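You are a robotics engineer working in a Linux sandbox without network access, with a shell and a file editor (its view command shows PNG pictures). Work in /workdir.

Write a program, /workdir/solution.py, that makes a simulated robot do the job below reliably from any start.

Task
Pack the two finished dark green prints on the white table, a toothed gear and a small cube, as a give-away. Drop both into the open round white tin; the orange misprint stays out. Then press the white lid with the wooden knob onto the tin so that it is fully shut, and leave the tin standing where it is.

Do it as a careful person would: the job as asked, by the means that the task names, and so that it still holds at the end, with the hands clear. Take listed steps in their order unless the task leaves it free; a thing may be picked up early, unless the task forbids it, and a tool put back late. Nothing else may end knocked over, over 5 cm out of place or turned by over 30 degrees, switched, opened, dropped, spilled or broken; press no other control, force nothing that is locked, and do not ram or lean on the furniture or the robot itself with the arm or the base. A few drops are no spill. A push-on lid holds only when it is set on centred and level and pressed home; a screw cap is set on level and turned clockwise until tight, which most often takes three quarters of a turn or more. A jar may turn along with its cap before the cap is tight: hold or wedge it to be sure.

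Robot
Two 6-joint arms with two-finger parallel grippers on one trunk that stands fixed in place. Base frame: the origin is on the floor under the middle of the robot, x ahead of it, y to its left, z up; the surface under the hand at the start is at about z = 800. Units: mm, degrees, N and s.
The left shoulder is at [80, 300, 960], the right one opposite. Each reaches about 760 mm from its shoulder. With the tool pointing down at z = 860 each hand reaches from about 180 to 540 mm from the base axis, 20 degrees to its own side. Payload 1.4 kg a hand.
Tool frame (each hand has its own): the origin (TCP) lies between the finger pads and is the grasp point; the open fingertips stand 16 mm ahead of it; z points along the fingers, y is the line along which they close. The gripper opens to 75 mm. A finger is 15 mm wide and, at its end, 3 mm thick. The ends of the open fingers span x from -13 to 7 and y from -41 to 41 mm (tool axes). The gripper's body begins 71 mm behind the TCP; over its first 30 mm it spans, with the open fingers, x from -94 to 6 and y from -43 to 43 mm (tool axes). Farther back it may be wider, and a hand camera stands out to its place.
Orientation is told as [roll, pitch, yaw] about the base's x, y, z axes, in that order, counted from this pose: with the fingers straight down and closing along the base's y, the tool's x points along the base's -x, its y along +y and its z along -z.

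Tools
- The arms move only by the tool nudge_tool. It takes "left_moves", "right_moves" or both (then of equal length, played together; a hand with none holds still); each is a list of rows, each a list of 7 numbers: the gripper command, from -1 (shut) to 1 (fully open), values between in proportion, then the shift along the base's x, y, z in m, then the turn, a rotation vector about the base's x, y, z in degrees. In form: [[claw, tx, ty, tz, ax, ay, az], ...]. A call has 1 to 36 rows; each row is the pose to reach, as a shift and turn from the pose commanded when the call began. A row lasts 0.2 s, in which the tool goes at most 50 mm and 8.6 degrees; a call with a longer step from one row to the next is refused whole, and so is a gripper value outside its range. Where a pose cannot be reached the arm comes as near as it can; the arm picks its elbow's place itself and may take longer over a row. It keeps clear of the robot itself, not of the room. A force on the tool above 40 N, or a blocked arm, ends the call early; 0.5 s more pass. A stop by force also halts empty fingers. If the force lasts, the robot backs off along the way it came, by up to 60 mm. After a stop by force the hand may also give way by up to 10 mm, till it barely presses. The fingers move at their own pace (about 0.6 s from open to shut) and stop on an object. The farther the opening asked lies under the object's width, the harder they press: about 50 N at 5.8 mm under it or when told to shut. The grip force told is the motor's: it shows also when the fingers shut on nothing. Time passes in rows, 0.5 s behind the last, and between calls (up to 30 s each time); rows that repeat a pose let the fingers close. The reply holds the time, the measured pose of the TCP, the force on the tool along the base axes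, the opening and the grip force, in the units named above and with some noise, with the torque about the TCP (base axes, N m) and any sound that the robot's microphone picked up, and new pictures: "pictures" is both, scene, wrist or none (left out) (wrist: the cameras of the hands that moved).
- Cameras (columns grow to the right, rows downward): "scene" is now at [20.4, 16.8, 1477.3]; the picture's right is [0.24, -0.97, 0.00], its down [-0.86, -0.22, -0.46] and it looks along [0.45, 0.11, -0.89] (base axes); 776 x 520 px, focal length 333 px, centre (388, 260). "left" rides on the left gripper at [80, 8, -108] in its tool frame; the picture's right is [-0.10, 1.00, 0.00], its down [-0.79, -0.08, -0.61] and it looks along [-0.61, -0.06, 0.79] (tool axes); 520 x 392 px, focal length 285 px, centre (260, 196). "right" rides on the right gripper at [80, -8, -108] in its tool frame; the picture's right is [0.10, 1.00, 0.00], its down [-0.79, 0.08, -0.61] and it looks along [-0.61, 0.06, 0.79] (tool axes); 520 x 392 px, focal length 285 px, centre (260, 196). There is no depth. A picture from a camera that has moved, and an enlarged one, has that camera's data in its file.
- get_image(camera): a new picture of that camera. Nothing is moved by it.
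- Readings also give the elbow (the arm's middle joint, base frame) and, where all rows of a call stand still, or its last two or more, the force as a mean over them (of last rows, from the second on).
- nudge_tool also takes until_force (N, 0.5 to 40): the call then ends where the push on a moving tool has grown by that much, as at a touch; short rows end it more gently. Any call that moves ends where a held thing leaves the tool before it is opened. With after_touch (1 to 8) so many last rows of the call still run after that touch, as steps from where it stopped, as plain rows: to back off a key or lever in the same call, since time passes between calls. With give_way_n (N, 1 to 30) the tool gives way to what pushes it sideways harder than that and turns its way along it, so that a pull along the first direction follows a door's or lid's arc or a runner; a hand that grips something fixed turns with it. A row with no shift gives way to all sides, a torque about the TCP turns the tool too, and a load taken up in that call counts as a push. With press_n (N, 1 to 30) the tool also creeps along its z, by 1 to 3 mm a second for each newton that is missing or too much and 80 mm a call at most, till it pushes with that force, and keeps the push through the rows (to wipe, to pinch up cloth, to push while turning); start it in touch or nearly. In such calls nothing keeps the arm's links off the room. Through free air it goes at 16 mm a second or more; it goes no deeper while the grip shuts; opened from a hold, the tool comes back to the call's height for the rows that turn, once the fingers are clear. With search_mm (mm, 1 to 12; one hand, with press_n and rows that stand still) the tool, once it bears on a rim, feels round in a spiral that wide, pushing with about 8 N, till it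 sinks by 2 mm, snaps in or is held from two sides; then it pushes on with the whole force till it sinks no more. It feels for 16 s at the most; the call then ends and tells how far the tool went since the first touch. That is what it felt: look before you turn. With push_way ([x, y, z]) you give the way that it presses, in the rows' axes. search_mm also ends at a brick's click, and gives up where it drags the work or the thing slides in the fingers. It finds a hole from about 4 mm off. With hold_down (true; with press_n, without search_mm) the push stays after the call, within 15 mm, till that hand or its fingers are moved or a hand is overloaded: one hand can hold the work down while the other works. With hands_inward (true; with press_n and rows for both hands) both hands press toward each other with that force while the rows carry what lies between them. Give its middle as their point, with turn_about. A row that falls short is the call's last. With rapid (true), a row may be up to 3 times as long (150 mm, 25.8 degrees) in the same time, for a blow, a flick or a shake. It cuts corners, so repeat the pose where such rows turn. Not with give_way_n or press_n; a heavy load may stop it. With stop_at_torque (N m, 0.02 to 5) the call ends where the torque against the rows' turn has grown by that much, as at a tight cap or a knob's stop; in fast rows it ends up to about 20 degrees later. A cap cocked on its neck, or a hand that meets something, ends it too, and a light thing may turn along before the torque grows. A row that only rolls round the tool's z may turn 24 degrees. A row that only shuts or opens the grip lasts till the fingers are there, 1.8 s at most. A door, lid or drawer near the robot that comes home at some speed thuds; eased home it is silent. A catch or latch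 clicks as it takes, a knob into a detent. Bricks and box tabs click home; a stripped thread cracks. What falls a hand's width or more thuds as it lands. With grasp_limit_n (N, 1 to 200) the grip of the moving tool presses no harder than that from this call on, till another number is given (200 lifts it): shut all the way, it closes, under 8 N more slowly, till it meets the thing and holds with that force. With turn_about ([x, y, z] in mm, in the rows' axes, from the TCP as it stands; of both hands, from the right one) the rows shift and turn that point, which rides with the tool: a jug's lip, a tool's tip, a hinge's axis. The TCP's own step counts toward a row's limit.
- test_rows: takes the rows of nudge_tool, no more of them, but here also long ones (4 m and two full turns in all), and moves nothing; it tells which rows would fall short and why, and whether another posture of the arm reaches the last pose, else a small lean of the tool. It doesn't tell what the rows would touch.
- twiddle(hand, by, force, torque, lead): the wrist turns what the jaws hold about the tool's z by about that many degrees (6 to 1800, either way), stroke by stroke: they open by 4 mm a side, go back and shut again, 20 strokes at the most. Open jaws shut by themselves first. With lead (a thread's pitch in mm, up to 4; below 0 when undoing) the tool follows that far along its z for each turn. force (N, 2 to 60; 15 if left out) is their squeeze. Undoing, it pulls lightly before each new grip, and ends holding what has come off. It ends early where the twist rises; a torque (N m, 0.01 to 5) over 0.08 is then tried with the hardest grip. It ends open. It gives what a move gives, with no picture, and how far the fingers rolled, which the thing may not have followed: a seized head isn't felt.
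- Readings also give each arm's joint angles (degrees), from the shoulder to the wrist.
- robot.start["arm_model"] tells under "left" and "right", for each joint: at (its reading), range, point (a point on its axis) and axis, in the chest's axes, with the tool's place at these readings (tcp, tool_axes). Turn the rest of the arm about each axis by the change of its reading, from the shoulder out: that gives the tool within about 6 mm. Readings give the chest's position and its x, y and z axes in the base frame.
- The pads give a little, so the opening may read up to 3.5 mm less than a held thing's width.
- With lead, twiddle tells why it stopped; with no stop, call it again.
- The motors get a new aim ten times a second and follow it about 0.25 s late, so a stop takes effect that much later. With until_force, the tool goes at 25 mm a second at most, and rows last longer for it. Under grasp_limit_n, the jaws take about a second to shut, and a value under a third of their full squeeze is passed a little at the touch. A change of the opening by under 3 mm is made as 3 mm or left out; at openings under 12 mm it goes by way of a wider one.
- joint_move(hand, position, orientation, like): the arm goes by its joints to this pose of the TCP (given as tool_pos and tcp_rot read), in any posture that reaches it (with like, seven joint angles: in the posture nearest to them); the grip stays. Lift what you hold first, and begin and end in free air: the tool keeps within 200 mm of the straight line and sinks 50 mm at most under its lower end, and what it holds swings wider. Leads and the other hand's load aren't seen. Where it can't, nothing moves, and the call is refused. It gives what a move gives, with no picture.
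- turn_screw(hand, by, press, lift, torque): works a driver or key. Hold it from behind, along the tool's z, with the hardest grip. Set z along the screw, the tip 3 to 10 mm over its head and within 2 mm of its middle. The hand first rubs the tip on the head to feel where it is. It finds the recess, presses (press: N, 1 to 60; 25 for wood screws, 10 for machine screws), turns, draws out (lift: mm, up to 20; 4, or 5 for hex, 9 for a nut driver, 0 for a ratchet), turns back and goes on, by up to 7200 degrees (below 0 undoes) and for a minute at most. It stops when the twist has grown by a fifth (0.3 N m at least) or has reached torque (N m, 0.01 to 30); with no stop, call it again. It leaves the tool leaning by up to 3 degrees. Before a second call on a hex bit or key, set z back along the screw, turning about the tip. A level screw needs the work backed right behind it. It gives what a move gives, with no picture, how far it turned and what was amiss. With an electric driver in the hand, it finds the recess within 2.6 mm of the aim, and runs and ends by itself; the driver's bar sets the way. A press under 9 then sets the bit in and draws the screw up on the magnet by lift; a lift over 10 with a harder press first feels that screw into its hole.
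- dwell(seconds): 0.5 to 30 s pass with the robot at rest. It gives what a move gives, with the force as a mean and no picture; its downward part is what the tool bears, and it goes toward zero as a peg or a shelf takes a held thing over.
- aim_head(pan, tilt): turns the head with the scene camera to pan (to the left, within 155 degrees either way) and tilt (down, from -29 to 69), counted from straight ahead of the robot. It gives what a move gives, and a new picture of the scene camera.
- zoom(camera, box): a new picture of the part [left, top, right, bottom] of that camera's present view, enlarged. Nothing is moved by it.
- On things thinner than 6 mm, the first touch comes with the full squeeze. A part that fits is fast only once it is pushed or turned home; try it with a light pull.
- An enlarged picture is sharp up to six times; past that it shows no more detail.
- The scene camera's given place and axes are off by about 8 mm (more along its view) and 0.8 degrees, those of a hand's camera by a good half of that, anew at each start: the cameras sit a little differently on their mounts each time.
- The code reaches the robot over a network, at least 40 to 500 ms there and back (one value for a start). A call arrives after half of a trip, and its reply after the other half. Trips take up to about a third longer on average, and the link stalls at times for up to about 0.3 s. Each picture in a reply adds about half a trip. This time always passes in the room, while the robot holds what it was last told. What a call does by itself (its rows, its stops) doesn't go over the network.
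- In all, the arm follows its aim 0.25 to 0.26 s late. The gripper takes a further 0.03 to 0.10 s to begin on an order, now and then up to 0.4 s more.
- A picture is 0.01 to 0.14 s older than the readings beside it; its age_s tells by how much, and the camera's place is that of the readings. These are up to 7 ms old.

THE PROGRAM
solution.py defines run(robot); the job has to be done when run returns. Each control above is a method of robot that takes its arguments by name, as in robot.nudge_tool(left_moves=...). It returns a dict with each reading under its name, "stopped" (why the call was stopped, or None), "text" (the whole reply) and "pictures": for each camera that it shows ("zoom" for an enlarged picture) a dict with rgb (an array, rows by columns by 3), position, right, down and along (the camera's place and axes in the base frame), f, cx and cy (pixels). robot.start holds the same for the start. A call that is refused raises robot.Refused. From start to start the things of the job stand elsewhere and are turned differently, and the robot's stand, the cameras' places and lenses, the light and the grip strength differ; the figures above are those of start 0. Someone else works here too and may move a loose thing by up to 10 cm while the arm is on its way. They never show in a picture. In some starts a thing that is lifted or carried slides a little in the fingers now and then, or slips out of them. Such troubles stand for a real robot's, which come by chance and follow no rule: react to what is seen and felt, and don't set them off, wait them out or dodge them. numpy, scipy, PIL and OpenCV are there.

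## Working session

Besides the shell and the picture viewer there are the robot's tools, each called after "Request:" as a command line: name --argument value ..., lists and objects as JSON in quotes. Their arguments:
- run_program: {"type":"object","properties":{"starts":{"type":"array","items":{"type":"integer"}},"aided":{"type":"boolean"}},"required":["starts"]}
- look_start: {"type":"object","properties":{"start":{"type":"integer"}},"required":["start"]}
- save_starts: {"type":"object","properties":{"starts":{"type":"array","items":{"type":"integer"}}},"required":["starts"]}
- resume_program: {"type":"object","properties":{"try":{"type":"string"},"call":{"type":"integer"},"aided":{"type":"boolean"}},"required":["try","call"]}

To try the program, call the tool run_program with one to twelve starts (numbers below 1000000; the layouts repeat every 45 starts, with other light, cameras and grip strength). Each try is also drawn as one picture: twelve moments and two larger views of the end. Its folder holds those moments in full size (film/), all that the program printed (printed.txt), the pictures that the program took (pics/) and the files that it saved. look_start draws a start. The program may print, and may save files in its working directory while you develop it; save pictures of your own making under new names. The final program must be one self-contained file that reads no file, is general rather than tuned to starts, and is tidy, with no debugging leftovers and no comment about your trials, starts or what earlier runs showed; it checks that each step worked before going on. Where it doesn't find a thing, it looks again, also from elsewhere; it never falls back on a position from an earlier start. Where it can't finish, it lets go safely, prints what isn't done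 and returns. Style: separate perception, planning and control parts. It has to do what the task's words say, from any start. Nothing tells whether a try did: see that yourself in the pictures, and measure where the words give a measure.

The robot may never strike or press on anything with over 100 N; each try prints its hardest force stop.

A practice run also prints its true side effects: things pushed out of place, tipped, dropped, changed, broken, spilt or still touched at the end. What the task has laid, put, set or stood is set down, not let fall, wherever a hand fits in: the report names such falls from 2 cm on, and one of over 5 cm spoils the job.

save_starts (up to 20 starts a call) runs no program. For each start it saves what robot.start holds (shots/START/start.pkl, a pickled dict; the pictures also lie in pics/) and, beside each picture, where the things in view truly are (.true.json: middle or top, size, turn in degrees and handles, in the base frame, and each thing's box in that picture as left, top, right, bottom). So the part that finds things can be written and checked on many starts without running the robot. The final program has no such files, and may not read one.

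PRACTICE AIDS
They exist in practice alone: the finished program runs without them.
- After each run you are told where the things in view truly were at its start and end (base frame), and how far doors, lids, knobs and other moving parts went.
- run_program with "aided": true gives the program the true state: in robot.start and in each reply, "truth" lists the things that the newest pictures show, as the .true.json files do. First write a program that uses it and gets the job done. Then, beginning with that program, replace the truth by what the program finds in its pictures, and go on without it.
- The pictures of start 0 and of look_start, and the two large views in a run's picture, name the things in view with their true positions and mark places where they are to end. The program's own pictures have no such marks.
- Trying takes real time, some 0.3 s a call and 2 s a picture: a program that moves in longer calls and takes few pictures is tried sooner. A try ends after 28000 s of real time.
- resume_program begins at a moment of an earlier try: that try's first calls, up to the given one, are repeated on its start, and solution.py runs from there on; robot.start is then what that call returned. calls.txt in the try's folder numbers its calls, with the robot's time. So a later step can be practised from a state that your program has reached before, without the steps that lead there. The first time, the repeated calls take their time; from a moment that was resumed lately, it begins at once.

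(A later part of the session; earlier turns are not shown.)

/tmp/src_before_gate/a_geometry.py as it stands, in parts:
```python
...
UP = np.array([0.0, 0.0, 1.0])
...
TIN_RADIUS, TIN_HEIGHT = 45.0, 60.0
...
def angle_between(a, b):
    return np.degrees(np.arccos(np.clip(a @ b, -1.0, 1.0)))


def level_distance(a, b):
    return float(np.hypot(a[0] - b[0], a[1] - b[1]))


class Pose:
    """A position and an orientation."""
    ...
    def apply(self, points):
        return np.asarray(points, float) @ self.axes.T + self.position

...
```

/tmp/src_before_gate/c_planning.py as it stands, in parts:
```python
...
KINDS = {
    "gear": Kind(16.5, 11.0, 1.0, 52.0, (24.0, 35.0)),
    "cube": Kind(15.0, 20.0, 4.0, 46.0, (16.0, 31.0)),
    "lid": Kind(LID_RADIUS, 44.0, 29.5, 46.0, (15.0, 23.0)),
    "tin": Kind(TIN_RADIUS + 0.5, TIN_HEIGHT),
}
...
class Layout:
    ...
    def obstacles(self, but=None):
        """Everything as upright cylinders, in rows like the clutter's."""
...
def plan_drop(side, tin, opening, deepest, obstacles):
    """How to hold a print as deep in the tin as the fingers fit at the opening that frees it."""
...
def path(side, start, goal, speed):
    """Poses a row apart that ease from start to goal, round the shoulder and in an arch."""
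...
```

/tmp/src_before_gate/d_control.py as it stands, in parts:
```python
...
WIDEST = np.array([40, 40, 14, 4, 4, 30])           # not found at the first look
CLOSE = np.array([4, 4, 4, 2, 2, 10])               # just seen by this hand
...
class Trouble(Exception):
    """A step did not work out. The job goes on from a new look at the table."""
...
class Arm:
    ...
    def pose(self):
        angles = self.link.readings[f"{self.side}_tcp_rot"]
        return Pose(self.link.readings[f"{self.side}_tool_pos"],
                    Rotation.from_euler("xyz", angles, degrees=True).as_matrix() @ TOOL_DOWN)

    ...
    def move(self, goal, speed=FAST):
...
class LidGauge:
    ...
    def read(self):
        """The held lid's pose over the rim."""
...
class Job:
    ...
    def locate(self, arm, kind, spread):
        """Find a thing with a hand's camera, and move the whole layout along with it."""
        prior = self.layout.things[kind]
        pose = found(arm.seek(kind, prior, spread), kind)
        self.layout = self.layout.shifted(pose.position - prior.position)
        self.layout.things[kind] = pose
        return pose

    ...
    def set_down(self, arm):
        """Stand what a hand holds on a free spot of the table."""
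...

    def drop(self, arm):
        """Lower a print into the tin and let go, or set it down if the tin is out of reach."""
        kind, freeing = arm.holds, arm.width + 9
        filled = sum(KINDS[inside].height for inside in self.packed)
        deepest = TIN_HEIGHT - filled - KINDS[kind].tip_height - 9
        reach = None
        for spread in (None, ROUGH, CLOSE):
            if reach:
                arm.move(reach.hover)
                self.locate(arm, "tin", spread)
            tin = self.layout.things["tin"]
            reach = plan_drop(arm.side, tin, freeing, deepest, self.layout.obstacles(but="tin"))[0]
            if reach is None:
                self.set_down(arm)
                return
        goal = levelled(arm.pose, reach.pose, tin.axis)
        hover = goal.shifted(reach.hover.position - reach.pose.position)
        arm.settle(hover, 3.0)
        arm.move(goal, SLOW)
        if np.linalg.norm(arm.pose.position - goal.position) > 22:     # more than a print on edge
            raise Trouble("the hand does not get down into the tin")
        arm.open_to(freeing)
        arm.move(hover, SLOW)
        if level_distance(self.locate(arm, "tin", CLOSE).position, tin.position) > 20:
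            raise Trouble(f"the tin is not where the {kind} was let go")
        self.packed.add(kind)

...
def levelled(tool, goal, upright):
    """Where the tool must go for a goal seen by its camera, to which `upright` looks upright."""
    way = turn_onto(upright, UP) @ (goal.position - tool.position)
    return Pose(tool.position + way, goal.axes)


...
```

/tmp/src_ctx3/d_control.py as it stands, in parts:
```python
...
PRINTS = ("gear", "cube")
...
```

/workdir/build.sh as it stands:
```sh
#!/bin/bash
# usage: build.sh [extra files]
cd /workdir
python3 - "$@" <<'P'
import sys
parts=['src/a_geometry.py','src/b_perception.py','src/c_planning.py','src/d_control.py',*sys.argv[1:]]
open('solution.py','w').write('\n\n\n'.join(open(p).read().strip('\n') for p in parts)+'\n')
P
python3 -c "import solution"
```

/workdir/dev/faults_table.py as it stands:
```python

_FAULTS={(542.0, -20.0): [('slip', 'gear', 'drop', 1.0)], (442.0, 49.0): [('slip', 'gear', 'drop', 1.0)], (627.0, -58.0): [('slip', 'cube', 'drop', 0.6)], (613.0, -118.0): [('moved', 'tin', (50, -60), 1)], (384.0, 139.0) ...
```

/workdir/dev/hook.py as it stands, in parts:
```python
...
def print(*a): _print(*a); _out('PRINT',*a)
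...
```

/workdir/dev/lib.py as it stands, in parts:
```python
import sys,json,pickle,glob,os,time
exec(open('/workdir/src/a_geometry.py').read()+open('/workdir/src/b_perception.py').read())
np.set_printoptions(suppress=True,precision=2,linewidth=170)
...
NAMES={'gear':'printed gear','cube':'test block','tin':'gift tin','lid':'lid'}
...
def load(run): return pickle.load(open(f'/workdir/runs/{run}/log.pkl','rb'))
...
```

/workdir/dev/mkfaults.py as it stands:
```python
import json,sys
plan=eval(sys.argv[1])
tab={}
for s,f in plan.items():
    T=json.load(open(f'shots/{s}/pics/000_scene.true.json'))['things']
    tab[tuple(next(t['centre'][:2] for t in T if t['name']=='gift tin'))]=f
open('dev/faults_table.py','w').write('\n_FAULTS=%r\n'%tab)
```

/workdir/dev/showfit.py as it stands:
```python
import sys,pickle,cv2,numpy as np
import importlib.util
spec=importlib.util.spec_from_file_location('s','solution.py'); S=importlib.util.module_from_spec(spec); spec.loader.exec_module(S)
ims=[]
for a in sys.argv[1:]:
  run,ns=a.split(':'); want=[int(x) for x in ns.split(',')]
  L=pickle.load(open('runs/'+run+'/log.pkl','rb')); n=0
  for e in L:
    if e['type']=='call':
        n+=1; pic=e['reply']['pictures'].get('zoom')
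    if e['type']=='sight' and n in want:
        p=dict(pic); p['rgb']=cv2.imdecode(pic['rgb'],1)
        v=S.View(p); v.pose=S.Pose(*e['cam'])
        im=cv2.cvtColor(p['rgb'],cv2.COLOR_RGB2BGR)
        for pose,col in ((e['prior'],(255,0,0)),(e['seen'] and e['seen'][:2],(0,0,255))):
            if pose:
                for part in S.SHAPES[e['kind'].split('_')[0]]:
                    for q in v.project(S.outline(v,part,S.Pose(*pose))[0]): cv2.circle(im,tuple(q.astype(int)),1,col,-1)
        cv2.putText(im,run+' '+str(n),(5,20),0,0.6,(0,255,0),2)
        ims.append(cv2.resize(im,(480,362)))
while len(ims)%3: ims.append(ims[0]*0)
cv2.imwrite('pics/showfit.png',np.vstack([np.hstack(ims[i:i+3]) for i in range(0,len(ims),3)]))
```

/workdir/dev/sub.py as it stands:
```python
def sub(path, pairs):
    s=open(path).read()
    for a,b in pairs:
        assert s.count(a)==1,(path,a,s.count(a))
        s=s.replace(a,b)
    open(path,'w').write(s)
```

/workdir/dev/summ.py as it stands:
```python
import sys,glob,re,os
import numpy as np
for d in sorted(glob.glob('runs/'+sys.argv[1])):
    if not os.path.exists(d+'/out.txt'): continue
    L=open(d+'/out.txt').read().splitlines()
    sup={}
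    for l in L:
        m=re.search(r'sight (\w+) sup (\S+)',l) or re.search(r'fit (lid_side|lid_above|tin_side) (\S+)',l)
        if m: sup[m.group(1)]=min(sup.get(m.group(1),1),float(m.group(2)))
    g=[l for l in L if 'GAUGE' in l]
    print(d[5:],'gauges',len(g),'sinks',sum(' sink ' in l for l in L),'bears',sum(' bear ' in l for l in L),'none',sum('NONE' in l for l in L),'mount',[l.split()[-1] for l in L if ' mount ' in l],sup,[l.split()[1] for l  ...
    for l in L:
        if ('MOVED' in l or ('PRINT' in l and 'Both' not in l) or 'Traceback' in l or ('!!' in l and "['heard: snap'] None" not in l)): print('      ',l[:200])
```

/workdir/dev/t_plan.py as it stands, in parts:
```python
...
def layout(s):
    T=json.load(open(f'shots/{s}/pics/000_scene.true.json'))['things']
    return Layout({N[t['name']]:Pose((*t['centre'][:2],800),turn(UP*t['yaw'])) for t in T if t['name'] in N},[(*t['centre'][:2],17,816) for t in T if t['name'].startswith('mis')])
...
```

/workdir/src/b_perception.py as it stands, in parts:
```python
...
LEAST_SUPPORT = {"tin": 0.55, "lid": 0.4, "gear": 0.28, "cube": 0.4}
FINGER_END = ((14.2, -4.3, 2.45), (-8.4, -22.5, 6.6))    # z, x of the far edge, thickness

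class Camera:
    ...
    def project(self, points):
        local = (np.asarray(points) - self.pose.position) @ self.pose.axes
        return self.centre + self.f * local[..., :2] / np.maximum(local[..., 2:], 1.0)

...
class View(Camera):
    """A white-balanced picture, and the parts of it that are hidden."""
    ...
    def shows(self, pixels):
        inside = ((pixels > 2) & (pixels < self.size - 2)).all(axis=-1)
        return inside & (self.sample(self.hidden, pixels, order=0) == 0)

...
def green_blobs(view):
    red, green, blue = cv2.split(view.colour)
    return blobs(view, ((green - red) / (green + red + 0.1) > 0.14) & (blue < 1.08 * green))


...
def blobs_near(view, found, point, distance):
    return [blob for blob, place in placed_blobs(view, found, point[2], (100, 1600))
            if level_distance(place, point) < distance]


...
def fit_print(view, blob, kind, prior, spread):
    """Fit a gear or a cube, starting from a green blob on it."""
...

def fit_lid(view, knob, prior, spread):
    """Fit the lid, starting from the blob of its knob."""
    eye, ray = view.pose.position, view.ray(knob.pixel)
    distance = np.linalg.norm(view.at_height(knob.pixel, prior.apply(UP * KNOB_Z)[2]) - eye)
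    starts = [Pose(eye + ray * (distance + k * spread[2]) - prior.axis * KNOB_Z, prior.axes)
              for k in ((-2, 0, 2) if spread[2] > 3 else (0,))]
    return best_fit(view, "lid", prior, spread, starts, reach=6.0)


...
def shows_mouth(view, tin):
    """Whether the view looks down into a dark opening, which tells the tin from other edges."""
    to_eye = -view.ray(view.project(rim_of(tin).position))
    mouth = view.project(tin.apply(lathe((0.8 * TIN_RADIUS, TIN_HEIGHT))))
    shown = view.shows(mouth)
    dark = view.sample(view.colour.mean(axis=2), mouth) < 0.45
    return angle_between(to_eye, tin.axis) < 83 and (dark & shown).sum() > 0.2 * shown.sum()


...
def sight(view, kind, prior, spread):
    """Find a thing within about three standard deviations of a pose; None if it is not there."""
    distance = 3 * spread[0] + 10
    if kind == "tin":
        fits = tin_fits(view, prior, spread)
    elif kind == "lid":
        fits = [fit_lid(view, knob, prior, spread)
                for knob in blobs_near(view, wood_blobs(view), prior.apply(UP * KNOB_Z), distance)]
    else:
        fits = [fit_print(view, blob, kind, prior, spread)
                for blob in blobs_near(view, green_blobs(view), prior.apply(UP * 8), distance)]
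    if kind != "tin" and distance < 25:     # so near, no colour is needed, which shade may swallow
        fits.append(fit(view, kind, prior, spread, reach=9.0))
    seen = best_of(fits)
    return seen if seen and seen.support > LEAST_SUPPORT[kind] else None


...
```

```bash
cd /workdir && python3 - <<'EOF'
import sys; sys.path.insert(0,'dev')
from sub import sub
sub('src/b_perception.py',[("tin.axis) < 83","tin.axis) < 85")])
s=open('src/d_control.py').read()
a=s.index("    def drop(self, arm):"); b=s.index("        goal = levelled(arm.pose, reach.pose, tin.axis)")
s=s[:a]+'''    def hover_over_tin(self, arm, freeing):
        """Bring a print over the tin until two looks agree; returns the reach into it, if any."""
        filled = sum(KINDS[inside].height for inside in self.packed)
        deepest = TIN_HEIGHT - filled - KINDS[arm.holds].tip_height - 9
        steady = False
        for spread in (ROUGH, CLOSE, CLOSE, CLOSE, CLOSE):
            tin = self.layout.things["tin"]
            reach = plan_drop(arm.side, tin, freeing, deepest, self.layout.obstacles(but="tin"))[0]
            if steady or reach is None:
                return reach
            arm.move(reach.hover)
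            seen = self.locate(arm, "tin", spread)
            steady = spread is CLOSE and level_distance(seen.position, tin.position) < 12
        raise Trouble("the tin does not stay in one place")

    def drop(self, arm):
        """Lower a print into the tin and let go, or set it down if the tin is out of reach."""
        kind, freeing = arm.holds, arm.width + 9
        reach = self.hover_over_tin(arm, freeing)
        if reach is None:
            self.set_down(arm)
            return
        tin = self.layout.things["tin"]
'''+s[b:]
open('src/d_control.py','w').write(s)
EOF
awk 'length>100' src/*.py; cat > dev/t_fp2.py <<'EOF'
import sys; sys.path.insert(0,'dev')
from lib import *
from multiprocessing import Pool
cv2.setNumThreads(1)
ROUGH=np.array([20,20,9,3,3,30]); WIDEST=np.array([40,40,14,4,4,30]); CLOSE=np.array([4,4,4,2,2,10])
def work(d):
    try: L=pickle.load(open(d+'/log.pkl','rb'))
    except Exception: return []
    n=0; out=[]; rng=np.random.default_rng(0)
    for e in L:
        if e['type']=='call':
            n+=1; pic=e['reply']['pictures'].get('zoom'); T=e['truth']
        if e['type']=='sight' and e['kind'] in('gear','cube','lid') and e['seen'] and NAMES[e['kind']] in T:
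            p=dict(pic); p['rgb']=cv2.imdecode(pic['rgb'],1)
            v=View(p); v.pose=Pose(*e['cam']); v.hidden=cv2.imdecode(e['hidden'],0)
            err=(e['seen'][0]-T[NAMES[e['kind']]]['centre'])*[1,1,0]
            cases=[]
            wide=e['spread'][0]>10
            for k in ('gear','cube','lid'):
                if k!=e['kind']: cases+=[(k,Pose(e['seen'][0]),sp,'on '+e['kind']) for sp in ((ROUGH,WIDEST) if wide else (CLOSE,))]
            if wide:
                for nm,t in T.items():
                    if 'misprint' in nm:
                        q=np.array([*t['centre'][:2],e['seen'][0][2]])+err
                        if v.shows(v.project(q[None]))[0]: cases+=[(k,Pose(q),CLOSE,'on misprint') for k in PRINTS]
                a=rng.uniform(0,6.3); cases.append((e['kind'],Pose(e['seen'][0]+70*np.array([np.cos(a),np.sin(a),0])),CLOSE,'empty'))
            for k,pr,sp,what in cases:
                s=sight(v,k,pr,sp)
                dist=s and NAMES[k] in T and level_distance(s.pose.position-err,T[NAMES[k]]['centre'])
                out.append((k,what,int(sp[2]),d[5:],n,s and (s.support,s.visible,s.pose.position[2]-pr.position[2],angle_between(s.pose.axis,UP),dist)))
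    return out
if __name__=='__main__':
    D=sorted(glob.glob('runs/019*')+glob.glob('runs/02[01]*'))
    R=sum(Pool().map(work,D,1),[]); pickle.dump(R,open('/tmp/fp2.pkl','wb'))
    for key in sorted({r[:3] for r in R}):
        G=[r for r in R if r[:3]==key]; F=[r for r in G if r[5] and r[5][4]>25]
        print(key,len(G),'false',len(F),np.round(sorted(r[5][0] for r in F)[-6:],2))
EOF
export OMP_NUM_THREADS=1 OPENBLAS_NUM_THREADS=1; time python3 dev/t_fp2.py
```

```text
('cube', 'empty', 4) 36 false 0 []
('cube', 'on gear', 4) 39 false 34 [0.47 0.47 0.49 0.5  0.5  0.54]
('cube', 'on gear', 9) 37 false 35 [0.51 0.52 0.52 0.52 0.55 0.56]
('cube', 'on gear', 14) 37 false 23 [0.51 0.51 0.51 0.51 0.53 0.55]
('cube', 'on lid', 4) 41 false 0 []
('cube', 'on lid', 9) 36 false 0 []
('cube', 'on lid', 14) 36 false 0 []
('cube', 'on misprint', 4) 24 false 20 [0.57 0.59 0.62 0.63 0.63 0.64]
('gear', 'empty', 4) 37 false 0 []
('gear', 'on cube', 4) 49 false 17 [0.35 0.38 0.38 0.41 0.42 0.44]
('gear', 'on cube', 9) 36 false 4 [0.28 0.29 0.29 0.32]
('gear', 'on cube', 14) 36 false 10 [0.29 0.3  0.3  0.3  0.31 0.32]
('gear', 'on lid', 4) 41 false 0 []
('gear', 'on lid', 9) 36 false 0 []
('gear', 'on lid', 14) 36 false 0 []
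('gear', 'on misprint', 4) 24 false 16 [0.33 0.33 0.33 0.35 0.36 0.41]
('lid', 'empty', 4) 36 false 0 []
('lid', 'on cube', 4) 49 false 0 []
('lid', 'on cube', 9) 36 false 0 []
('lid', 'on cube', 14) 36 false 0 []
('lid', 'on gear', 4) 39 false 0 []
('lid', 'on gear', 9) 37 false 0 []
('lid', 'on gear', 14) 37 false 0 []
real	0m20.039s
user	0m37.771s
sys	0m0.796s
```

```bash
cd /workdir; grep -h "MOVED printed gear" runs/*/out.txt | awk '{print $NF}' | sort -n | uniq -c | tail -12; grep -l "MOVED printed gear.*tilt 1[78]" runs/*/out.txt
```

```text
    105 0
      1 9
      1 66
      1 88
      3 90
```

```bash
cd /workdir && python3 - <<'EOF'
import sys; sys.path.insert(0,'dev')
from sub import sub
sub('src/b_perception.py',[
('''def fit_lid(view, knob, prior, spread):
''','''def print_fits(view, near, kind, prior, spread):
    """Fits of a print on green blobs, but for those that are plainly the other print."""
    other = next(other for other in PRINTS if other != kind)
    fits = [fit_print(view, blob, kind, prior, spread) for blob in near]
    return [seen for seen, blob in zip(fits, near) if seen.support > PLAIN_SUPPORT
            or fit_print(view, blob, other, prior, spread).support < PLAIN_SUPPORT]


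def fit_lid(view, knob, prior, spread):
'''),
('''        fits = [fit_print(view, blob, kind, prior, spread)
                for blob in blobs_near(view, green_blobs(view), prior.apply(UP * 8), distance)]
''','''        near = blobs_near(view, green_blobs(view), prior.apply(UP * 8), distance)
        fits = print_fits(view, near, kind, prior, spread)
'''),
('''FINGER_END =''','''PLAIN_SUPPORT = 0.6                                      # no print has as much as the other kind
FINGER_END ='''),
])
sub('src/b_perception.py',[("# no print has as much as the other kind","# above this, a print's kind is certain")])
EOF
awk 'length>100' src/*.py; export OMP_NUM_THREADS=1 OPENBLAS_NUM_THREADS=1; time python3 dev/t_fp2.py | grep -v "false 0"
```

```text
('cube', 'on gear', 4) 39 false 22 [0.44 0.44 0.45 0.46 0.46 0.46]
('cube', 'on misprint', 4) 24 false 20 [0.57 0.59 0.62 0.63 0.63 0.64]
('gear', 'on cube', 4) 49 false 16 [0.35 0.38 0.38 0.41 0.42 0.44]
('gear', 'on misprint', 4) 24 false 16 [0.33 0.33 0.33 0.35 0.36 0.41]
real	0m31.062s
user	0m59.443s
sys	0m0.759s
```

```bash
cd /workdir && python3 dev/mkfaults.py "{3:[('moved','tin',(50,-60),1)],1:[('moved','tin',(95,0),0)],14:[('moved','tin',(0,-95),0),('moved','tin',(-70,60),1)],21:[('moved','tin',(70,-70),1)],22:[('moved','tin',(60,-75),0)],23:[('moved','gear',(95,0),0)],37:[('moved','tin',(90,-40),1)],12:[('moved','gear',(70,65),0),('moved','tin',(80,50),2)],28:[('moved','tin',(30,-90),0),('moved','lid',(95,0),2)],19:[('moved','tin',(-90,-30),1)],34:[('moved','tin',(40,85),0)],16:[('moved','cube',(90,-30),1)]}" && ./build.sh dev/hook.py dev/faults_table.py dev/faults.py && python3 -c "import ast;ast.parse(open('solution.py').read())"
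```

```text
(no output)
```

Request:
run_program --starts '[3,1,14,21,22,23,37,12,28,19,34,16]' --aided true

```text
start 3: the program ran to its end; ended at 196 s after 112 calls; force stops 0; side effects: none; picture: runs/025_start3/film.png
truly, at the start (base frame, mm): printed gear middle [500.0, 166.0, 805.0], turned 98.0 degrees; gift tin middle [613.0, -118.0, 830.0], turned 120.0 degrees; test block middle [631.0, 37.0, 810.0], turned -6.0 degrees; lid middle [490.0, -210.0, 822.0], turned 90.0 degrees; misprinted test block middle [549.0, 160.0, 807.0], turned 90.0 degrees
truly, at the end (base frame, mm): printed gear middle [632.0, -116.0, 809.0], turned 94.0 degrees; gift tin middle [613.0, -121.0, 830.0], turned 121.0 degrees; test block middle [627.0, -113.0, 825.0], turned 25.0 degrees; misprinted test block middle [549.0, 160.0, 807.0], turned 90.0 degrees; lid middle [613.0, -121.0, 868.0], turned 97.0 degrees
Both prints are packed and the tin is shut.

start 1: the program ran to its end; ended at 183 s after 107 calls; force stops 0; side effects: none; picture: runs/025_start1/film.png
truly, at the start (base frame, mm): printed gear middle [441.0, 254.0, 805.0], turned 98.0 degrees; gift tin middle [462.0, 47.0, 830.0], turned 177.0 degrees; test block middle [604.0, 112.0, 810.0], turned 91.0 degrees; misprinted test block middle [499.0, 222.0, 807.0], turned 90.0 degrees; lid middle [440.0, -160.0, 822.0], turned 90.0 degrees
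truly, at the end (base frame, mm): printed gear middle [473.0, 41.0, 809.0], turned 73.0 degrees; gift tin middle [463.0, 46.0, 830.0], turned 177.0 degrees; misprinted test block middle [499.0, 222.0, 807.0], turned 90.0 degrees; lid middle [463.0, 46.0, 868.0], turned 107.0 degrees
Trying again: the tin is not where it was.
Both prints are packed and the tin is shut.

start 14: the program ran to its end; ended at 201 s after 105 calls; force stops 0; side effects: none; picture: runs/025_start14/film.png
truly, at the start (base frame, mm): printed gear middle [494.0, 85.0, 805.0], turned -47.0 degrees; gift tin middle [627.0, -58.0, 830.0], turned -102.0 degrees; test block middle [601.0, 165.0, 810.0], turned 29.0 degrees; lid middle [490.0, -160.0, 822.0], turned 90.0 degrees; misprinted test block middle [595.0, 262.0, 807.0], turned 90.0 degrees
truly, at the end (base frame, mm): printed gear middle [643.0, -42.0, 809.0], turned -71.0 degrees; gift tin middle [629.0, -58.0, 830.0], turned -102.0 degrees; misprinted test block middle [595.0, 262.0, 807.0], turned 90.0 degrees
Both prints are packed and the tin is shut.

start 21: the program ran to its end; ended at 154 s after 89 calls; force stops 0; side effects: none; picture: runs/025_start21/film.png
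truly, at the start (base frame, mm): printed gear middle [639.0, 277.0, 805.0], turned -70.0 degrees; gift tin middle [364.0, 76.0, 830.0], turned -50.0 degrees; test block middle [643.0, 165.0, 810.0], turned 25.0 degrees; misprinted test block middle [549.0, 325.0, 807.0], turned 90.0 degrees; lid middle [490.0, -160.0, 822.0], turned 90.0 degrees
truly, at the end (base frame, mm): printed gear middle [368.0, 70.0, 809.0], turned -110.0 degrees; gift tin middle [364.0, 74.0, 830.0], turned -50.0 degrees; misprinted test block middle [549.0, 325.0, 807.0], turned 90.0 degrees; lid middle [364.0, 74.0, 868.0], turned 125.0 degrees
Both prints are packed and the tin is shut.

start 22: the program ran to its end; ended at 168 s after 95 calls; force stops 0; side effects: none; picture: runs/025_start22/film.png
truly, at the start (base frame, mm): printed gear middle [495.0, 227.0, 805.0], turned -11.0 degrees; gift tin middle [356.0, -132.0, 830.0], turned 102.0 degrees; test block middle [503.0, 28.0, 810.0], turned 96.0 degrees; misprinted test block middle [427.0, 262.0, 807.0], turned 90.0 degrees; lid middle [490.0, -160.0, 822.0], turned 90.0 degrees
truly, at the end (base frame, mm): printed gear middle [361.0, -126.0, 809.0], turned -34.0 degrees; gift tin middle [356.0, -131.0, 830.0], turned 103.0 degrees; test block middle [355.0, -130.0, 825.0], turned 115.0 degrees; misprinted test block middle [427.0, 262.0, 807.0], turned 90.0 degrees; lid middle [356.0, -131.0, 868.0], turned 102.0 degrees
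Both prints are packed and the tin is shut.

start 23: the program ran to its end; ended at 199 s after 108 calls; force stops 0; side effects: none; picture: runs/025_start23/film.png
truly, at the start (base frame, mm): printed gear middle [323.0, 273.0, 805.0], turned 143.0 degrees; gift tin middle [538.0, 27.0, 830.0], turned -24.0 degrees; test block middle [352.0, 150.0, 810.0], turned -118.0 degrees; misprinted test block middle [450.0, 262.0, 807.0], turned 90.0 degrees; lid middle [440.0, -160.0, 822.0], turned 90.0 degrees
truly, at the end (base frame, mm): printed gear middle [553.0, 19.0, 809.0], turned 97.0 degrees; gift tin middle [539.0, 28.0, 830.0], turned -25.0 degrees; test block middle [549.0, 21.0, 825.0], turned -123.0 degrees; misprinted test block middle [450.0, 262.0, 807.0], turned 90.0 degrees
Trying again: the gear is not where it was.
Both prints are packed and the tin is shut.

start 37: the program ran to its end; ended at 197 s after 100 calls; force stops 0; side effects: none; picture: runs/025_start37/film.png
truly, at the start (base frame, mm): printed gear middle [481.0, 357.0, 805.0], turned 109.0 degrees; gift tin middle [453.0, 33.0, 830.0], turned -84.0 degrees; test block middle [632.0, 302.0, 810.0], turned -17.0 degrees; lid middle [490.0, -160.0, 822.0], turned 90.0 degrees; misprinted test block middle [549.0, 333.0, 807.0], turned 90.0 degrees
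truly, at the end (base frame, mm): gift tin middle [453.0, 33.0, 830.0], turned -84.0 degrees; test block middle [436.0, 45.0, 814.0], turned -16.0 degrees; misprinted test block middle [549.0, 333.0, 807.0], turned 90.0 degrees; lid middle [453.0, 33.0, 868.0], turned 115.0 degrees
Trying again: the tin is not where it was.
Both prints are packed and the tin is shut.

start 12: the program ran to its end; ended at 201 s after 110 calls; force stops 0; side effects: none; picture: runs/025_start12/film.png
truly, at the start (base frame, mm): printed gear middle [493.0, 228.0, 805.0], turned 121.0 degrees; gift tin middle [438.0, 44.0, 830.0], turned 92.0 degrees; test block middle [595.0, 85.0, 810.0], turned -146.0 degrees; lid middle [540.0, -160.0, 822.0], turned 90.0 degrees; misprinted test block middle [599.0, 340.0, 807.0], turned 90.0 degrees
truly, at the end (base frame, mm): printed gear middle [443.0, 40.0, 809.0], turned 114.0 degrees; gift tin middle [439.0, 44.0, 830.0], turned 92.0 degrees; misprinted test block middle [599.0, 340.0, 807.0], turned 90.0 degrees; lid middle [439.0, 44.0, 868.0], turned 116.0 degrees
Trying again: the gear is not where it was.
Trying again: the lid cannot be held level over the tin.
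Both prints are packed and the tin is shut.

start 28: the program ran to its end; ended at 221 s after 112 calls; force stops 0; side effects: none; picture: runs/025_start28/film.png
truly, at the start (base frame, mm): printed gear middle [406.0, 274.0, 805.0], turned 61.0 degrees; gift tin middle [528.0, 59.0, 830.0], turned -166.0 degrees; test block middle [595.0, 182.0, 810.0], turned -111.0 degrees; misprinted test block middle [499.0, 365.0, 807.0], turned 90.0 degrees; lid middle [440.0, -160.0, 822.0], turned 90.0 degrees
truly, at the end (base frame, mm): printed gear middle [535.0, 54.0, 809.0], turned 46.0 degrees; gift tin middle [527.0, 59.0, 830.0], turned -166.0 degrees; misprinted test block middle [499.0, 365.0, 807.0], turned 90.0 degrees; lid middle [527.0, 59.0, 868.0], turned 113.0 degrees
Trying again: the tin is not where it was.
Trying again: the lid is not where it was.
Both prints are packed and the tin is shut.

start 19: the program ran to its end; ended at 190 s after 101 calls; force stops 0; side effects: none; picture: runs/025_start19/film.png
truly, at the start (base frame, mm): printed gear middle [571.0, 208.0, 805.0], turned 16.0 degrees; gift tin middle [404.0, -8.0, 830.0], turned -99.0 degrees; test block middle [571.0, 74.0, 810.0], turned -167.0 degrees; misprinted test block middle [499.0, 324.0, 807.0], turned 90.0 degrees; lid middle [440.0, -160.0, 822.0], turned 90.0 degrees
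truly, at the end (base frame, mm): printed gear middle [411.0, -12.0, 809.0], turned -12.0 degrees; gift tin middle [404.0, -8.0, 830.0], turned -99.0 degrees; test block middle [401.0, -6.0, 825.0], turned 142.0 degrees; misprinted test block middle [499.0, 324.0, 807.0], turned 90.0 degrees; lid middle [404.0, -8.0, 868.0], turned 112.0 degrees
Both prints are packed and the tin is shut.

start 34: the program ran to its end; ended at 233 s after 156 calls; force stops 0; side effects: none; picture: runs/025_start34/film.png
truly, at the start (base frame, mm): printed gear middle [444.0, 58.0, 805.0], turned -76.0 degrees; gift tin middle [314.0, -192.0, 830.0], turned 12.0 degrees; test block middle [497.0, 29.0, 810.0], turned -25.0 degrees; misprinted test block middle [361.0, 212.0, 807.0], turned 90.0 degrees; lid middle [440.0, -210.0, 822.0], turned 90.0 degrees
truly, at the end (base frame, mm): printed gear middle [315.0, -200.0, 809.0], turned -105.0 degrees; gift tin middle [314.0, -191.0, 830.0], turned 11.0 degrees; test block middle [316.0, -195.0, 825.0], turned -65.0 degrees; misprinted test block middle [361.0, 212.0, 807.0], turned 90.0 degrees; lid middle [314.0, -191.0, 868.0], turned 95.0 degrees
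Trying again: the lid is not fully shut.
Trying again: no grip on the lid is within reach.
Trying again: no grip on the lid is within reach.
Trying again: no grip on the lid is within reach.
Trying again: no grip on the lid is within reach.
Trying again: no grip on the lid is within reach.
Trying again: no grip on the lid is within reach.
Trying again: no grip on the lid is within reach.
Trying again: no grip on the lid is within reach.
Trying again: no grip on the lid is within reach.
Trying again: no grip on the lid is within reach.
Trying again: no grip on the lid is within reach.
Not done: the tin is not shut.

start 16: the program ran to its end; ended at 217 s after 113 calls; force stops 0; side effects: none; picture: runs/025_start16/film.png
truly, at the start (base frame, mm): printed gear middle [415.0, 241.0, 805.0], turned -148.0 degrees; gift tin middle [543.0, -39.0, 830.0], turned 8.0 degrees; test block middle [635.0, 32.0, 810.0], turned -128.0 degrees; misprinted test block middle [514.0, 262.0, 807.0], turned 90.0 degrees; lid middle [490.0, -160.0, 822.0], turned 90.0 degrees
truly, at the end (base frame, mm): printed gear middle [563.0, -55.0, 809.0], turned -173.0 degrees; gift tin middle [546.0, -37.0, 830.0], turned 8.0 degrees; test block middle [535.0, -12.0, 815.0], turned -164.0 degrees; misprinted test block middle [514.0, 262.0, 807.0], turned 90.0 degrees
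Trying again: no grip on the cube is within reach.
Both prints are packed and the tin is shut.
```

```bash
cd /workdir && python3 dev/summ.py '025*' | grep -v "MOVED.*\(gear\|test block\)" | cut -c1-230 | uniq; echo; sed -n '/PLAN lid/,$p' runs/025_start34/out.txt | head -75 | cut -c1-200
```

```text
025_start1 gauges 4 sinks 2 bears 2 none 2 mount ['0.64', '0.64', '0.68'] {'gear': 0.75, 'tin': 0.75, 'cube': 0.75, 'lid': 0.51, 'lid_above': 0.54, 'lid_side': 0.74, 'tin_side': 0.78} ['True']
       PRINT Trying again: the tin is not where it was.
025_start12 gauges 3 sinks 2 bears 3 none 2 mount ['0.66', '0.66', '0.66', '0.64'] {'gear': 0.75, 'tin': 0.72, 'cube': 0.93, 'lid': 0.49, 'lid_above': 0.65, 'lid_side': 0.64, 'tin_side': 0.76} ['True']
       PRINT Trying again: the gear is not where it was.
       PRINT Trying again: the lid cannot be held level over the tin.
025_start14 gauges 4 sinks 2 bears 2 none 1 mount ['0.68', '0.67', '0.68'] {'gear': 0.74, 'tin': 0.8, 'cube': 0.88, 'lid': 0.51, 'lid_above': 0.73, 'lid_side': 0.63, 'tin_side': 0.78} ['True']
025_start16 gauges 6 sinks 3 bears 2 none 0 mount ['0.72', '0.72', '0.63'] {'gear': 0.77, 'tin': 0.78, 'cube': 0.82, 'lid': 0.61, 'lid_above': 0.64, 'lid_side': 0.64, 'tin_side': 0.74} ['True']
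       PRINT Trying again: no grip on the cube is within reach.
025_start19 gauges 6 sinks 2 bears 2 none 0 mount ['0.65', '0.65', '0.63'] {'gear': 0.76, 'tin': 0.73, 'cube': 0.91, 'lid': 0.67, 'lid_above': 0.62, 'lid_side': 0.69, 'tin_side': 0.79} ['True']
025_start21 gauges 3 sinks 2 bears 2 none 1 mount ['0.65', '0.65', '0.64'] {'gear': 0.75, 'tin': 0.79, 'cube': 0.82, 'lid': 0.63, 'lid_above': 0.62, 'lid_side': 0.69, 'tin_side': 0.77} ['True']
025_start22 gauges 2 sinks 2 bears 3 none 1 mount ['0.69', '0.69', '0.69'] {'gear': 0.62, 'tin': 0.77, 'cube': 0.94, 'lid': 0.69, 'lid_above': 0.69, 'lid_side': 0.76, 'tin_side': 0.79} ['True']
025_start23 gauges 4 sinks 2 bears 5 none 2 mount ['0.64', '0.64', '0.64', '0.64'] {'gear': 0.77, 'tin': 0.8, 'cube': 0.95, 'lid': 0.68, 'lid_above': 0.71, 'lid_side': 0.71, 'tin_side': 0.74} ['True']
       PRINT Trying again: the gear is not where it was.
025_start28 gauges 3 sinks 2 bears 6 none 4 mount ['0.61', '0.61', '0.59', '0.61'] {'gear': 0.74, 'tin': 0.77, 'cube': 0.94, 'lid': 0.56, 'lid_above': 0.67, 'lid_side': 0.71, 'tin_side': 0.79} ['True']
       PRINT Trying again: the tin is not where it was.
       PRINT Trying again: the lid is not where it was.
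025_start3 gauges 5 sinks 2 bears 5 none 0 mount ['0.65', '0.65', '0.65'] {'gear': 0.67, 'tin': 0.8, 'cube': 0.84, 'lid': 0.52, 'lid_above': 0.71, 'lid_side': 0.73, 'tin_side': 0.77} ['True']
025_start34 gauges 9 sinks 3 bears 5 none 1 mount ['0.69', '0.69', '0.64'] {'gear': 0.74, 'tin': 0.74, 'cube': 0.89, 'lid': 0.62, 'lid_above': 0.7, 'lid_side': 0.69, 'tin_side': 0.72} ['False']
       PRINT Trying again: the lid is not fully shut.
       PRINT Trying again: no grip on the lid is within reach.
       PRINT Not done: the tin is not shut.
025_start37 gauges 4 sinks 2 bears 2 none 2 mount ['0.64', '0.64', '0.65'] {'gear': 0.75, 'tin': 0.79, 'cube': 0.95, 'lid': 0.76, 'lid_above': 0.6, 'lid_side': 0.71, 'tin_side': 0.75} ['True']
       PRINT Trying again: the tin is not where it was.

PLAN lid ('right', 16, 20) true [ 440. -210.  800.]
  #70 take right d 258 at [ 439.3 -192.2  928.4] miss [-2.1  0.9  0.5 -0.2 -0.1  0.1] F [-1.7, -1.5, 0.1] w 74.9
#71 mount right [ 2.   2.6  4.6 -0.3 -0.  -0. ] 0.64
#72 sight lid sup 0.62 vis 0.63 pos [ 436.9 -207.3  800.2] step [ -3.6 -16.9   0.2   0.7   1.3  -4.8] tilt [0.7 1.2] err [-3.1  2.7  0.2]
     fit tin_beside 0.00 0.00 [0. 0. 0. 0. 0. 0.]
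  #74 take right d 17 at [ 434.2 -207.5  926.4] miss [ 0.4 -1.3  2.5  0.2 -0.3 -0.1] F [3.2, 1.2, -2.1] w 46.1
  #75 settle right d 57 at [ 435.4 -210.4  869.3] miss [-0.8  1.6  0.4 -0.1 -0.1 -0.2] F [-0.8, -0.6, 1.7] w 46.1
#76 sight lid sup 0.73 vis 0.96 pos [ 438.8 -209.6  799.2] step [ 1.9 -2.3 -1.1  0.3  0.1 -0.7] tilt [1.1 1.3] err [-1.2  0.4 -0.8]
  #77 settle right d 23 at [ 436.1 -211.   845.7] miss [ 0.5 -0.4  0.5 -0.  -0.  -0.1] F [-0.6, 0.1, 2.4] w 46.1
#78 shut lid 19.5 true [ 440. -210.  800.]
  #79 take right d 84 at [ 436.  -211.8  926.2] miss [ 0.6  0.4  2.7 -0.1 -0.3  0.1] F [-0.3, 1.2, -1.9] w 19.5
  #80 cover right d 128 at [ 311.1 -196.1  951.8] miss [ 0.7 -0.  -1.2 -0.3  0.2  0. ] F [3.6, 1.6, 1.3] w 19.5
  #81 cover left d 406 at [258.1  20.  982.7] miss [-0.3 -0.   3.  -0.4 -0.4  0.1] F [2.1, 1.2, 3.2] w 30.1
#82 sight tin sup 0.82 vis 1.00 pos [ 304.4 -227.1  859.7] step [-11.  -31.9  60.5  -8.   -3.2  -0.2] tilt [-8.1 -3.2] err [ -9.6 -35.1  59.7]
     fit lid_above 0.72 0.79 [ 0.1 -0.1  0.2 -0.3  0.1 -0.2]
     fit lid_side 0.89 0.57 [ 5.  -8.2  2.3 -0.2 -2.1 -0. ]
     fit tin_side 0.82 1.00 [ 0.2 -0.9 -0.2 -0.  -0.1 -0.2]
   side  [ 4.35 -7.36 47.39] t[-0.2 -2.2]
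     fit tin_above 0.70 0.23 [ 3.  -2.4 -0.   0.5  0.4 -0.3]
   above [ 0.63 -4.02 47.34]
#84 GAUGE [ 3.45 -2.82 47.63] t[-0.2 -2.2] true [ 1. -4. 46.] tilt 2
  #85 centre_lid right d 32 at [ 309.2 -193.2  918.3] miss [-0.1 -0.3  1.8  0.3 -0.5 -0. ] F [-1.2, -1.1, -0.6] w 19.5
  #86 come_down miss [ 0.6 -2.2 -2.3 -0.6  0.  -0.8] elbow 110
  #87 come_down miss [ 0.7  0.6  1.2 -0.1 -0.1  0.1] elbow 111
     fit lid_above 0.74 0.79 [ 0.5  0.6  0.  -0.4  0.4  0.2]
     fit lid_side 0.88 0.77 [-3.1 -0.4 -0.4  0.3  0.  -0.1]
     fit tin_side 0.80 0.63 [-0.2  1.4  3.  -0.6 -0.2 -0.5]
   side  [-1.96 -2.23  7.31] t[0.6 0.6]
     fit tin_above 0.75 0.13 [ 0.9 -0.   0.8 -0.  -0.1 -0.1]
   above [-2.81 -2.22  6.47]
#89 GAUGE [-2.03 -1.84  7.37] t[0.6 0.6] true [-2.  0.  9.] tilt 1
  #90 come_down miss [-0.4 -0.6 -0.4  0.1  0.1 -0. ] elbow 111
  #91 come_down miss [-0.4 -1.   0.  -0.1  0.  -0.2] elbow 111
     fit lid_above 0.70 0.80 [-0.  -0.4 -0.   0.5 -0.5 -0. ]
     fit lid_side 0.85 0.75 [ 0.6 -0.  -0.2 -0.4  0.3 -0.1]
     fit tin_side 0.83 0.61 [ 0.1  0.6  0.5 -0.3 -0.  -0.4]
   side  [ 0.16 -0.82  5.22] t[ 0.5 -0.2]
     fit tin_above 0.69 0.13 [ 1.5 -0.1 -0.4  0.   0.   0. ]
   above [-1.38 -0.67  5.6 ]
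#93 GAUGE [ 0.01 -0.03  5.34] t[ 0.5 -0.2] true [-1.  2.  8.] tilt 1
  #94 sink 12.3 moved [ 0.  -0.7 -8.8 -0.1 -0.1 -0.1] true [-1.  2. -1.] tilt 1 tin [ 314. -192.  800.]
  #95 seat_lid right d 20 at [ 311.3 -191.9  925.8] miss [-1.6 -0.2 -1.1 -0.1  0.2  0.2] F [0.7, 0.2, -2.0] w 19.5
     fit lid_above 0.74 0.80 [-0.  -0.3 -0.  -0.   0.1 -0.3]
     fit lid_side 0.89 0.60 [ 1.2 -3.5 -0.1 -0.3 -0.1 -0. ]
     fit tin_side 0.72 0.71 [-0.1 -0.1  0.   0.1 -0.  -0.1]
   side  [ 2.89 -4.28 16.91] t[ 0.1 -0.4]
     fit tin_above 0.70 0.29 [ 0.5 -5.   0.2  0.5 -0.1 -0.5]
   above [ 2.45  1.39 16.68]
#97 GAUGE [ 1.85  0.98 17.56] t[ 0.1 -0.4] true [ 1.  1. 20.] tilt 1
  #98 centre_lid right d 8 at [ 310.6 -193.   917.2] miss [-0.2  0.5  1.1  0.2 -0.4  0.1] F [-0.3, -0.5, 1.7] w 19.5
  #99 come_down miss [ 1.1 -0.8 -0.1 -0.3 -0.2 -0.5] elbow 111
  #100 come_down miss [-0.4  0.1 -1.4 -0.1  0.2  0.3] elbow 111
     fit lid_above 0.73 0.79 [-0.5  0.6  0.1 -0.  -0.1 -0. ]
     fit lid_side 0.90 0.71 [ 0.7 -2.6  0.6  0.3  0.1 -0.1]
     fit tin_side 0.81 0.62 [ 0.2  0.1 -0.  -0.  -0.1 -0.2]
   side  [ 1.52 -1.94  7.7 ] t[ 0.5 -0.1]
     fit tin_above 0.73 0.23 [-0.7 -2.6  1.1  0.3  0.  -0.1]
   above [2.21 1.   6.59]
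#102 GAUGE [1.05 0.41 8.04] t[ 0.5 -0.1] true [ 0.  1. 10.] tilt 1
  #103 come_down miss [-0.1  0.  -0.4  0.1  0.1 -0.3] elbow 111
     fit lid_above 0.72 0.80 [ 0.3 -0.2 -0.5  0.1 -0.1 -0.1]
     fit lid_side 0.87 0.73 [ 0.1 -1.8  0.4 -0.   0.1 -0.1]
     fit tin_side 0.82 0.61 [-0.1  0.1  0.1 -0.1 -0.  -0.2]
   side  [ 1.05 -2.24  5.82] t[ 0.  -0.1]
     fit tin_above 0.71 0.13 [ 0.2 -1.3  1.   0.1 -0.1 -0.1]
   above [ 0.97 -0.75  4.82]
#105 GAUGE [ 0.78 -0.87  6.02] t[ 0.  -0.1] true [0. 1. 8.] tilt 2
  #106 come_down miss [-0.4 -0.4  1.7  0.1 -0.3  0.4] elbow 111
     fit lid_above 0.71 0.79 [ 0.1  0.1  0.2 -0.   0.   0.1]
     fit lid_side 0.85 0.74 [-0.1 -2.   0.2 -0.  -0.  -0. ]
     fit tin_side 0.83 0.59 [-0.1 -0.2  0.2 -0.1 -0.  -0.1]
   side  [ 0.4  -1.75  4.13] t[-0.   0.3]
     fit tin_above 0.75 0.13 [ 1.1 -0.4 -0.2  0.   0.1 -0. ]
   above [-0.83 -1.32  4.34]
#108 GAUGE [ 0.22 -0.86  4.27] t[-0.   0.3] true [0. 2. 7.] tilt 2
```

```bash
cd /workdir && sed -n '/^#108 GAUGE/,$p' runs/025_start34/out.txt | head -42 | cut -c1-200; N=$(grep -B8 '^HOME' runs/025_start34/out.txt | grep -o '#[0-9]*' | tail -1 | tr -d '#'); echo $N; sed -i "s/for part in S.SHAPES\[e\['kind'\].split('_')\[0\]\]:/for part in S.SHAPES[e['kind'].split('_')[0]][:1 if e['kind']=='lid_side' else 2]:/" dev/showfit.py; python3 dev/showfit.py 025_start34:82,108,$((N+1))
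```

```text
#108 GAUGE [ 0.22 -0.86  4.27] t[-0.   0.3] true [0. 2. 7.] tilt 2
  #109 come_down miss [ 1.1  1.2  0.   0.1  0.3 -0. ] elbow 111
  #110 come_down miss [-1.  -1.2 -0.5 -0.2 -0.2 -0.3] elbow 110
     fit lid_above 0.74 0.81 [ 0.  -0.2  0.3 -0.   0.  -0.1]
     fit lid_side 0.89 0.71 [ 0.5 -0.7 -0.2  0.  -0.1  0. ]
     fit tin_side 0.83 0.61 [ 0.   0.  -0.1  0.   0.1 -0.1]
   side  [1.29 0.22 6.47] t[0.2 0.1]
     fit tin_above 0.70 0.26 [ 0.4 -1.2 -0.6  1.1 -0.3 -0.4]
   above [1.31 2.79 7.03]
#112 GAUGE [0.83 2.52 6.82] t[0.2 0.1] true [0. 3. 9.] tilt 1
  #113 come_down miss [ 0.3  0.1 -0.6  0.1  0.1  0.1] elbow 111
     fit lid_above 0.71 0.79 [-0.2  0.2  0.1 -0.1 -0.  -0.1]
     fit lid_side 0.89 0.72 [ 0.5 -1.9  0.1  0.1  0.   0. ]
     fit tin_side 0.83 0.61 [ 0.1  0.1 -0.   0.1 -0.  -0. ]
   side  [ 0.44 -1.1   6.46] t[-0.2 -0.1]
     fit tin_above 0.73 0.13 [ 0.4 -1.1  0.8  0.  -0.1 -0.1]
   above [0.12 0.01 5.71]
#115 GAUGE [0.21 0.03 6.63] t[-0.2 -0.1] true [-1.  2.  9.] tilt 2
  #116 sink 13.6 moved [ -0.3  -0.1 -14.2  -0.1   0.1  -0.1] true [-1.  1. -6.] tilt 2 tin [ 314. -192.  800.]
  #117 sink 7.0 moved [ 0.3 -0.6 -6.4  0.1 -0.2 -0.1] true [  0.   0. -12.] tilt 2 tin [ 314. -191.  800.]
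  #118 bear 2 True miss [ 0.1 -0.3  1.3  0.  -0.3 -0. ] F [-3.2, -0.7, 2.3] lid [ 314. -191.  846.] 2 tin [ 314. -191.  800.]
  #119 bear 3 True miss [ 0.2 -0.5  1.3  0.  -0.3 -0.1] F [0.0, -0.2, 3.5] lid [ 314. -191.  846.] 2 tin [ 314. -191.  800.]
  #120 bear 4 True miss [ 0.2 -0.2  1.5  0.  -0.3 -0. ] F [0.7, 0.7, 4.8] lid [ 314. -191.  845.] 2 tin [ 314. -191.  800.]
  !! call 121 ['heard: snap'] None
  #121 bear 5 True miss [ 0.7 -0.7  2.2 -0.  -0.4 -0.1] F [0.6, 0.4, 4.7] lid [ 314. -191.  845.] 1 tin [ 314. -191.  800.]
  #122 bear 0.7 True miss [-0.2 -0.2 -0.2 -0.1 -0.  -0. ] F [-2.4, -1.5, 1.3] lid [ 314. -191.  845.] 1 tin [ 314. -191.  800.]
  #124 rise right d 35 at [ 311.1 -191.2  928.1] miss [-1.7 -0.1 -1.3 -0.2  0.2  0.1] F [-0.2, -0.7, -2.2] w 30.4
     fit lid_side 0.69 0.89 [ 0.9 -2.1 -1.9  3.2  0.4  0.1]
     fit tin_side 0.87 0.34 [ 0.1  0.7 -0.5  0.2  0.2 -0. ]
   side  [  0.55  -2.4  -15.79] t[3.  0.2]
HOME False true [  0.   0. -14.] tilt 0
PRINT Trying again: the lid is not fully shut.
  #126 park left d 407 at [322.3 419.1 952. ] miss [-2.3  0.9 -2.  -0.2  0.2  0.1] F [0.1, 0.2, 0.7] w 30.1
  #127 rise right d 35 at [ 311.1 -190.8  964.2] miss [ 0.3 -0.3 -0.7  0.2 -0.2 -0.2] F [-2.3, -1.0, -4.2] w 30.4
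  #128 park right d 230 at [ 320.2 -419.8  948.7] miss [-0.2 -0.2  1.3  0.1 -0.3 -0.3] F [0.1, -0.2, 2.1] w 30.4
   lidlook [ 337.6 -187.5  838. ] (0.6, array([ 337.3, -186.9,  800. ]), 0)
#130 survey {'lid': (array([ 337.3, -186.9]), array([23.3,  4.1])), 'tin': (array([ 319. , -175.1]), array([ 5. , 15.9]))} 46
PLAN lid None true [ 314. -191.  846.]
PRINT Trying again: no grip on the lid is within reach.
   lidlook [ 337.6 -187.5  838. ] (0.6, array([ 337.3, -186.9,  800. ]), 0)
   lidlook [342.9 212.8 838. ] None
#133 survey {'lid': (array([ 337.3, -186.9]), array([23.3,  4.1])), 'tin': (array([ 318.8, -175.1]), array([ 4.8, 15.9]))} 46
124
```

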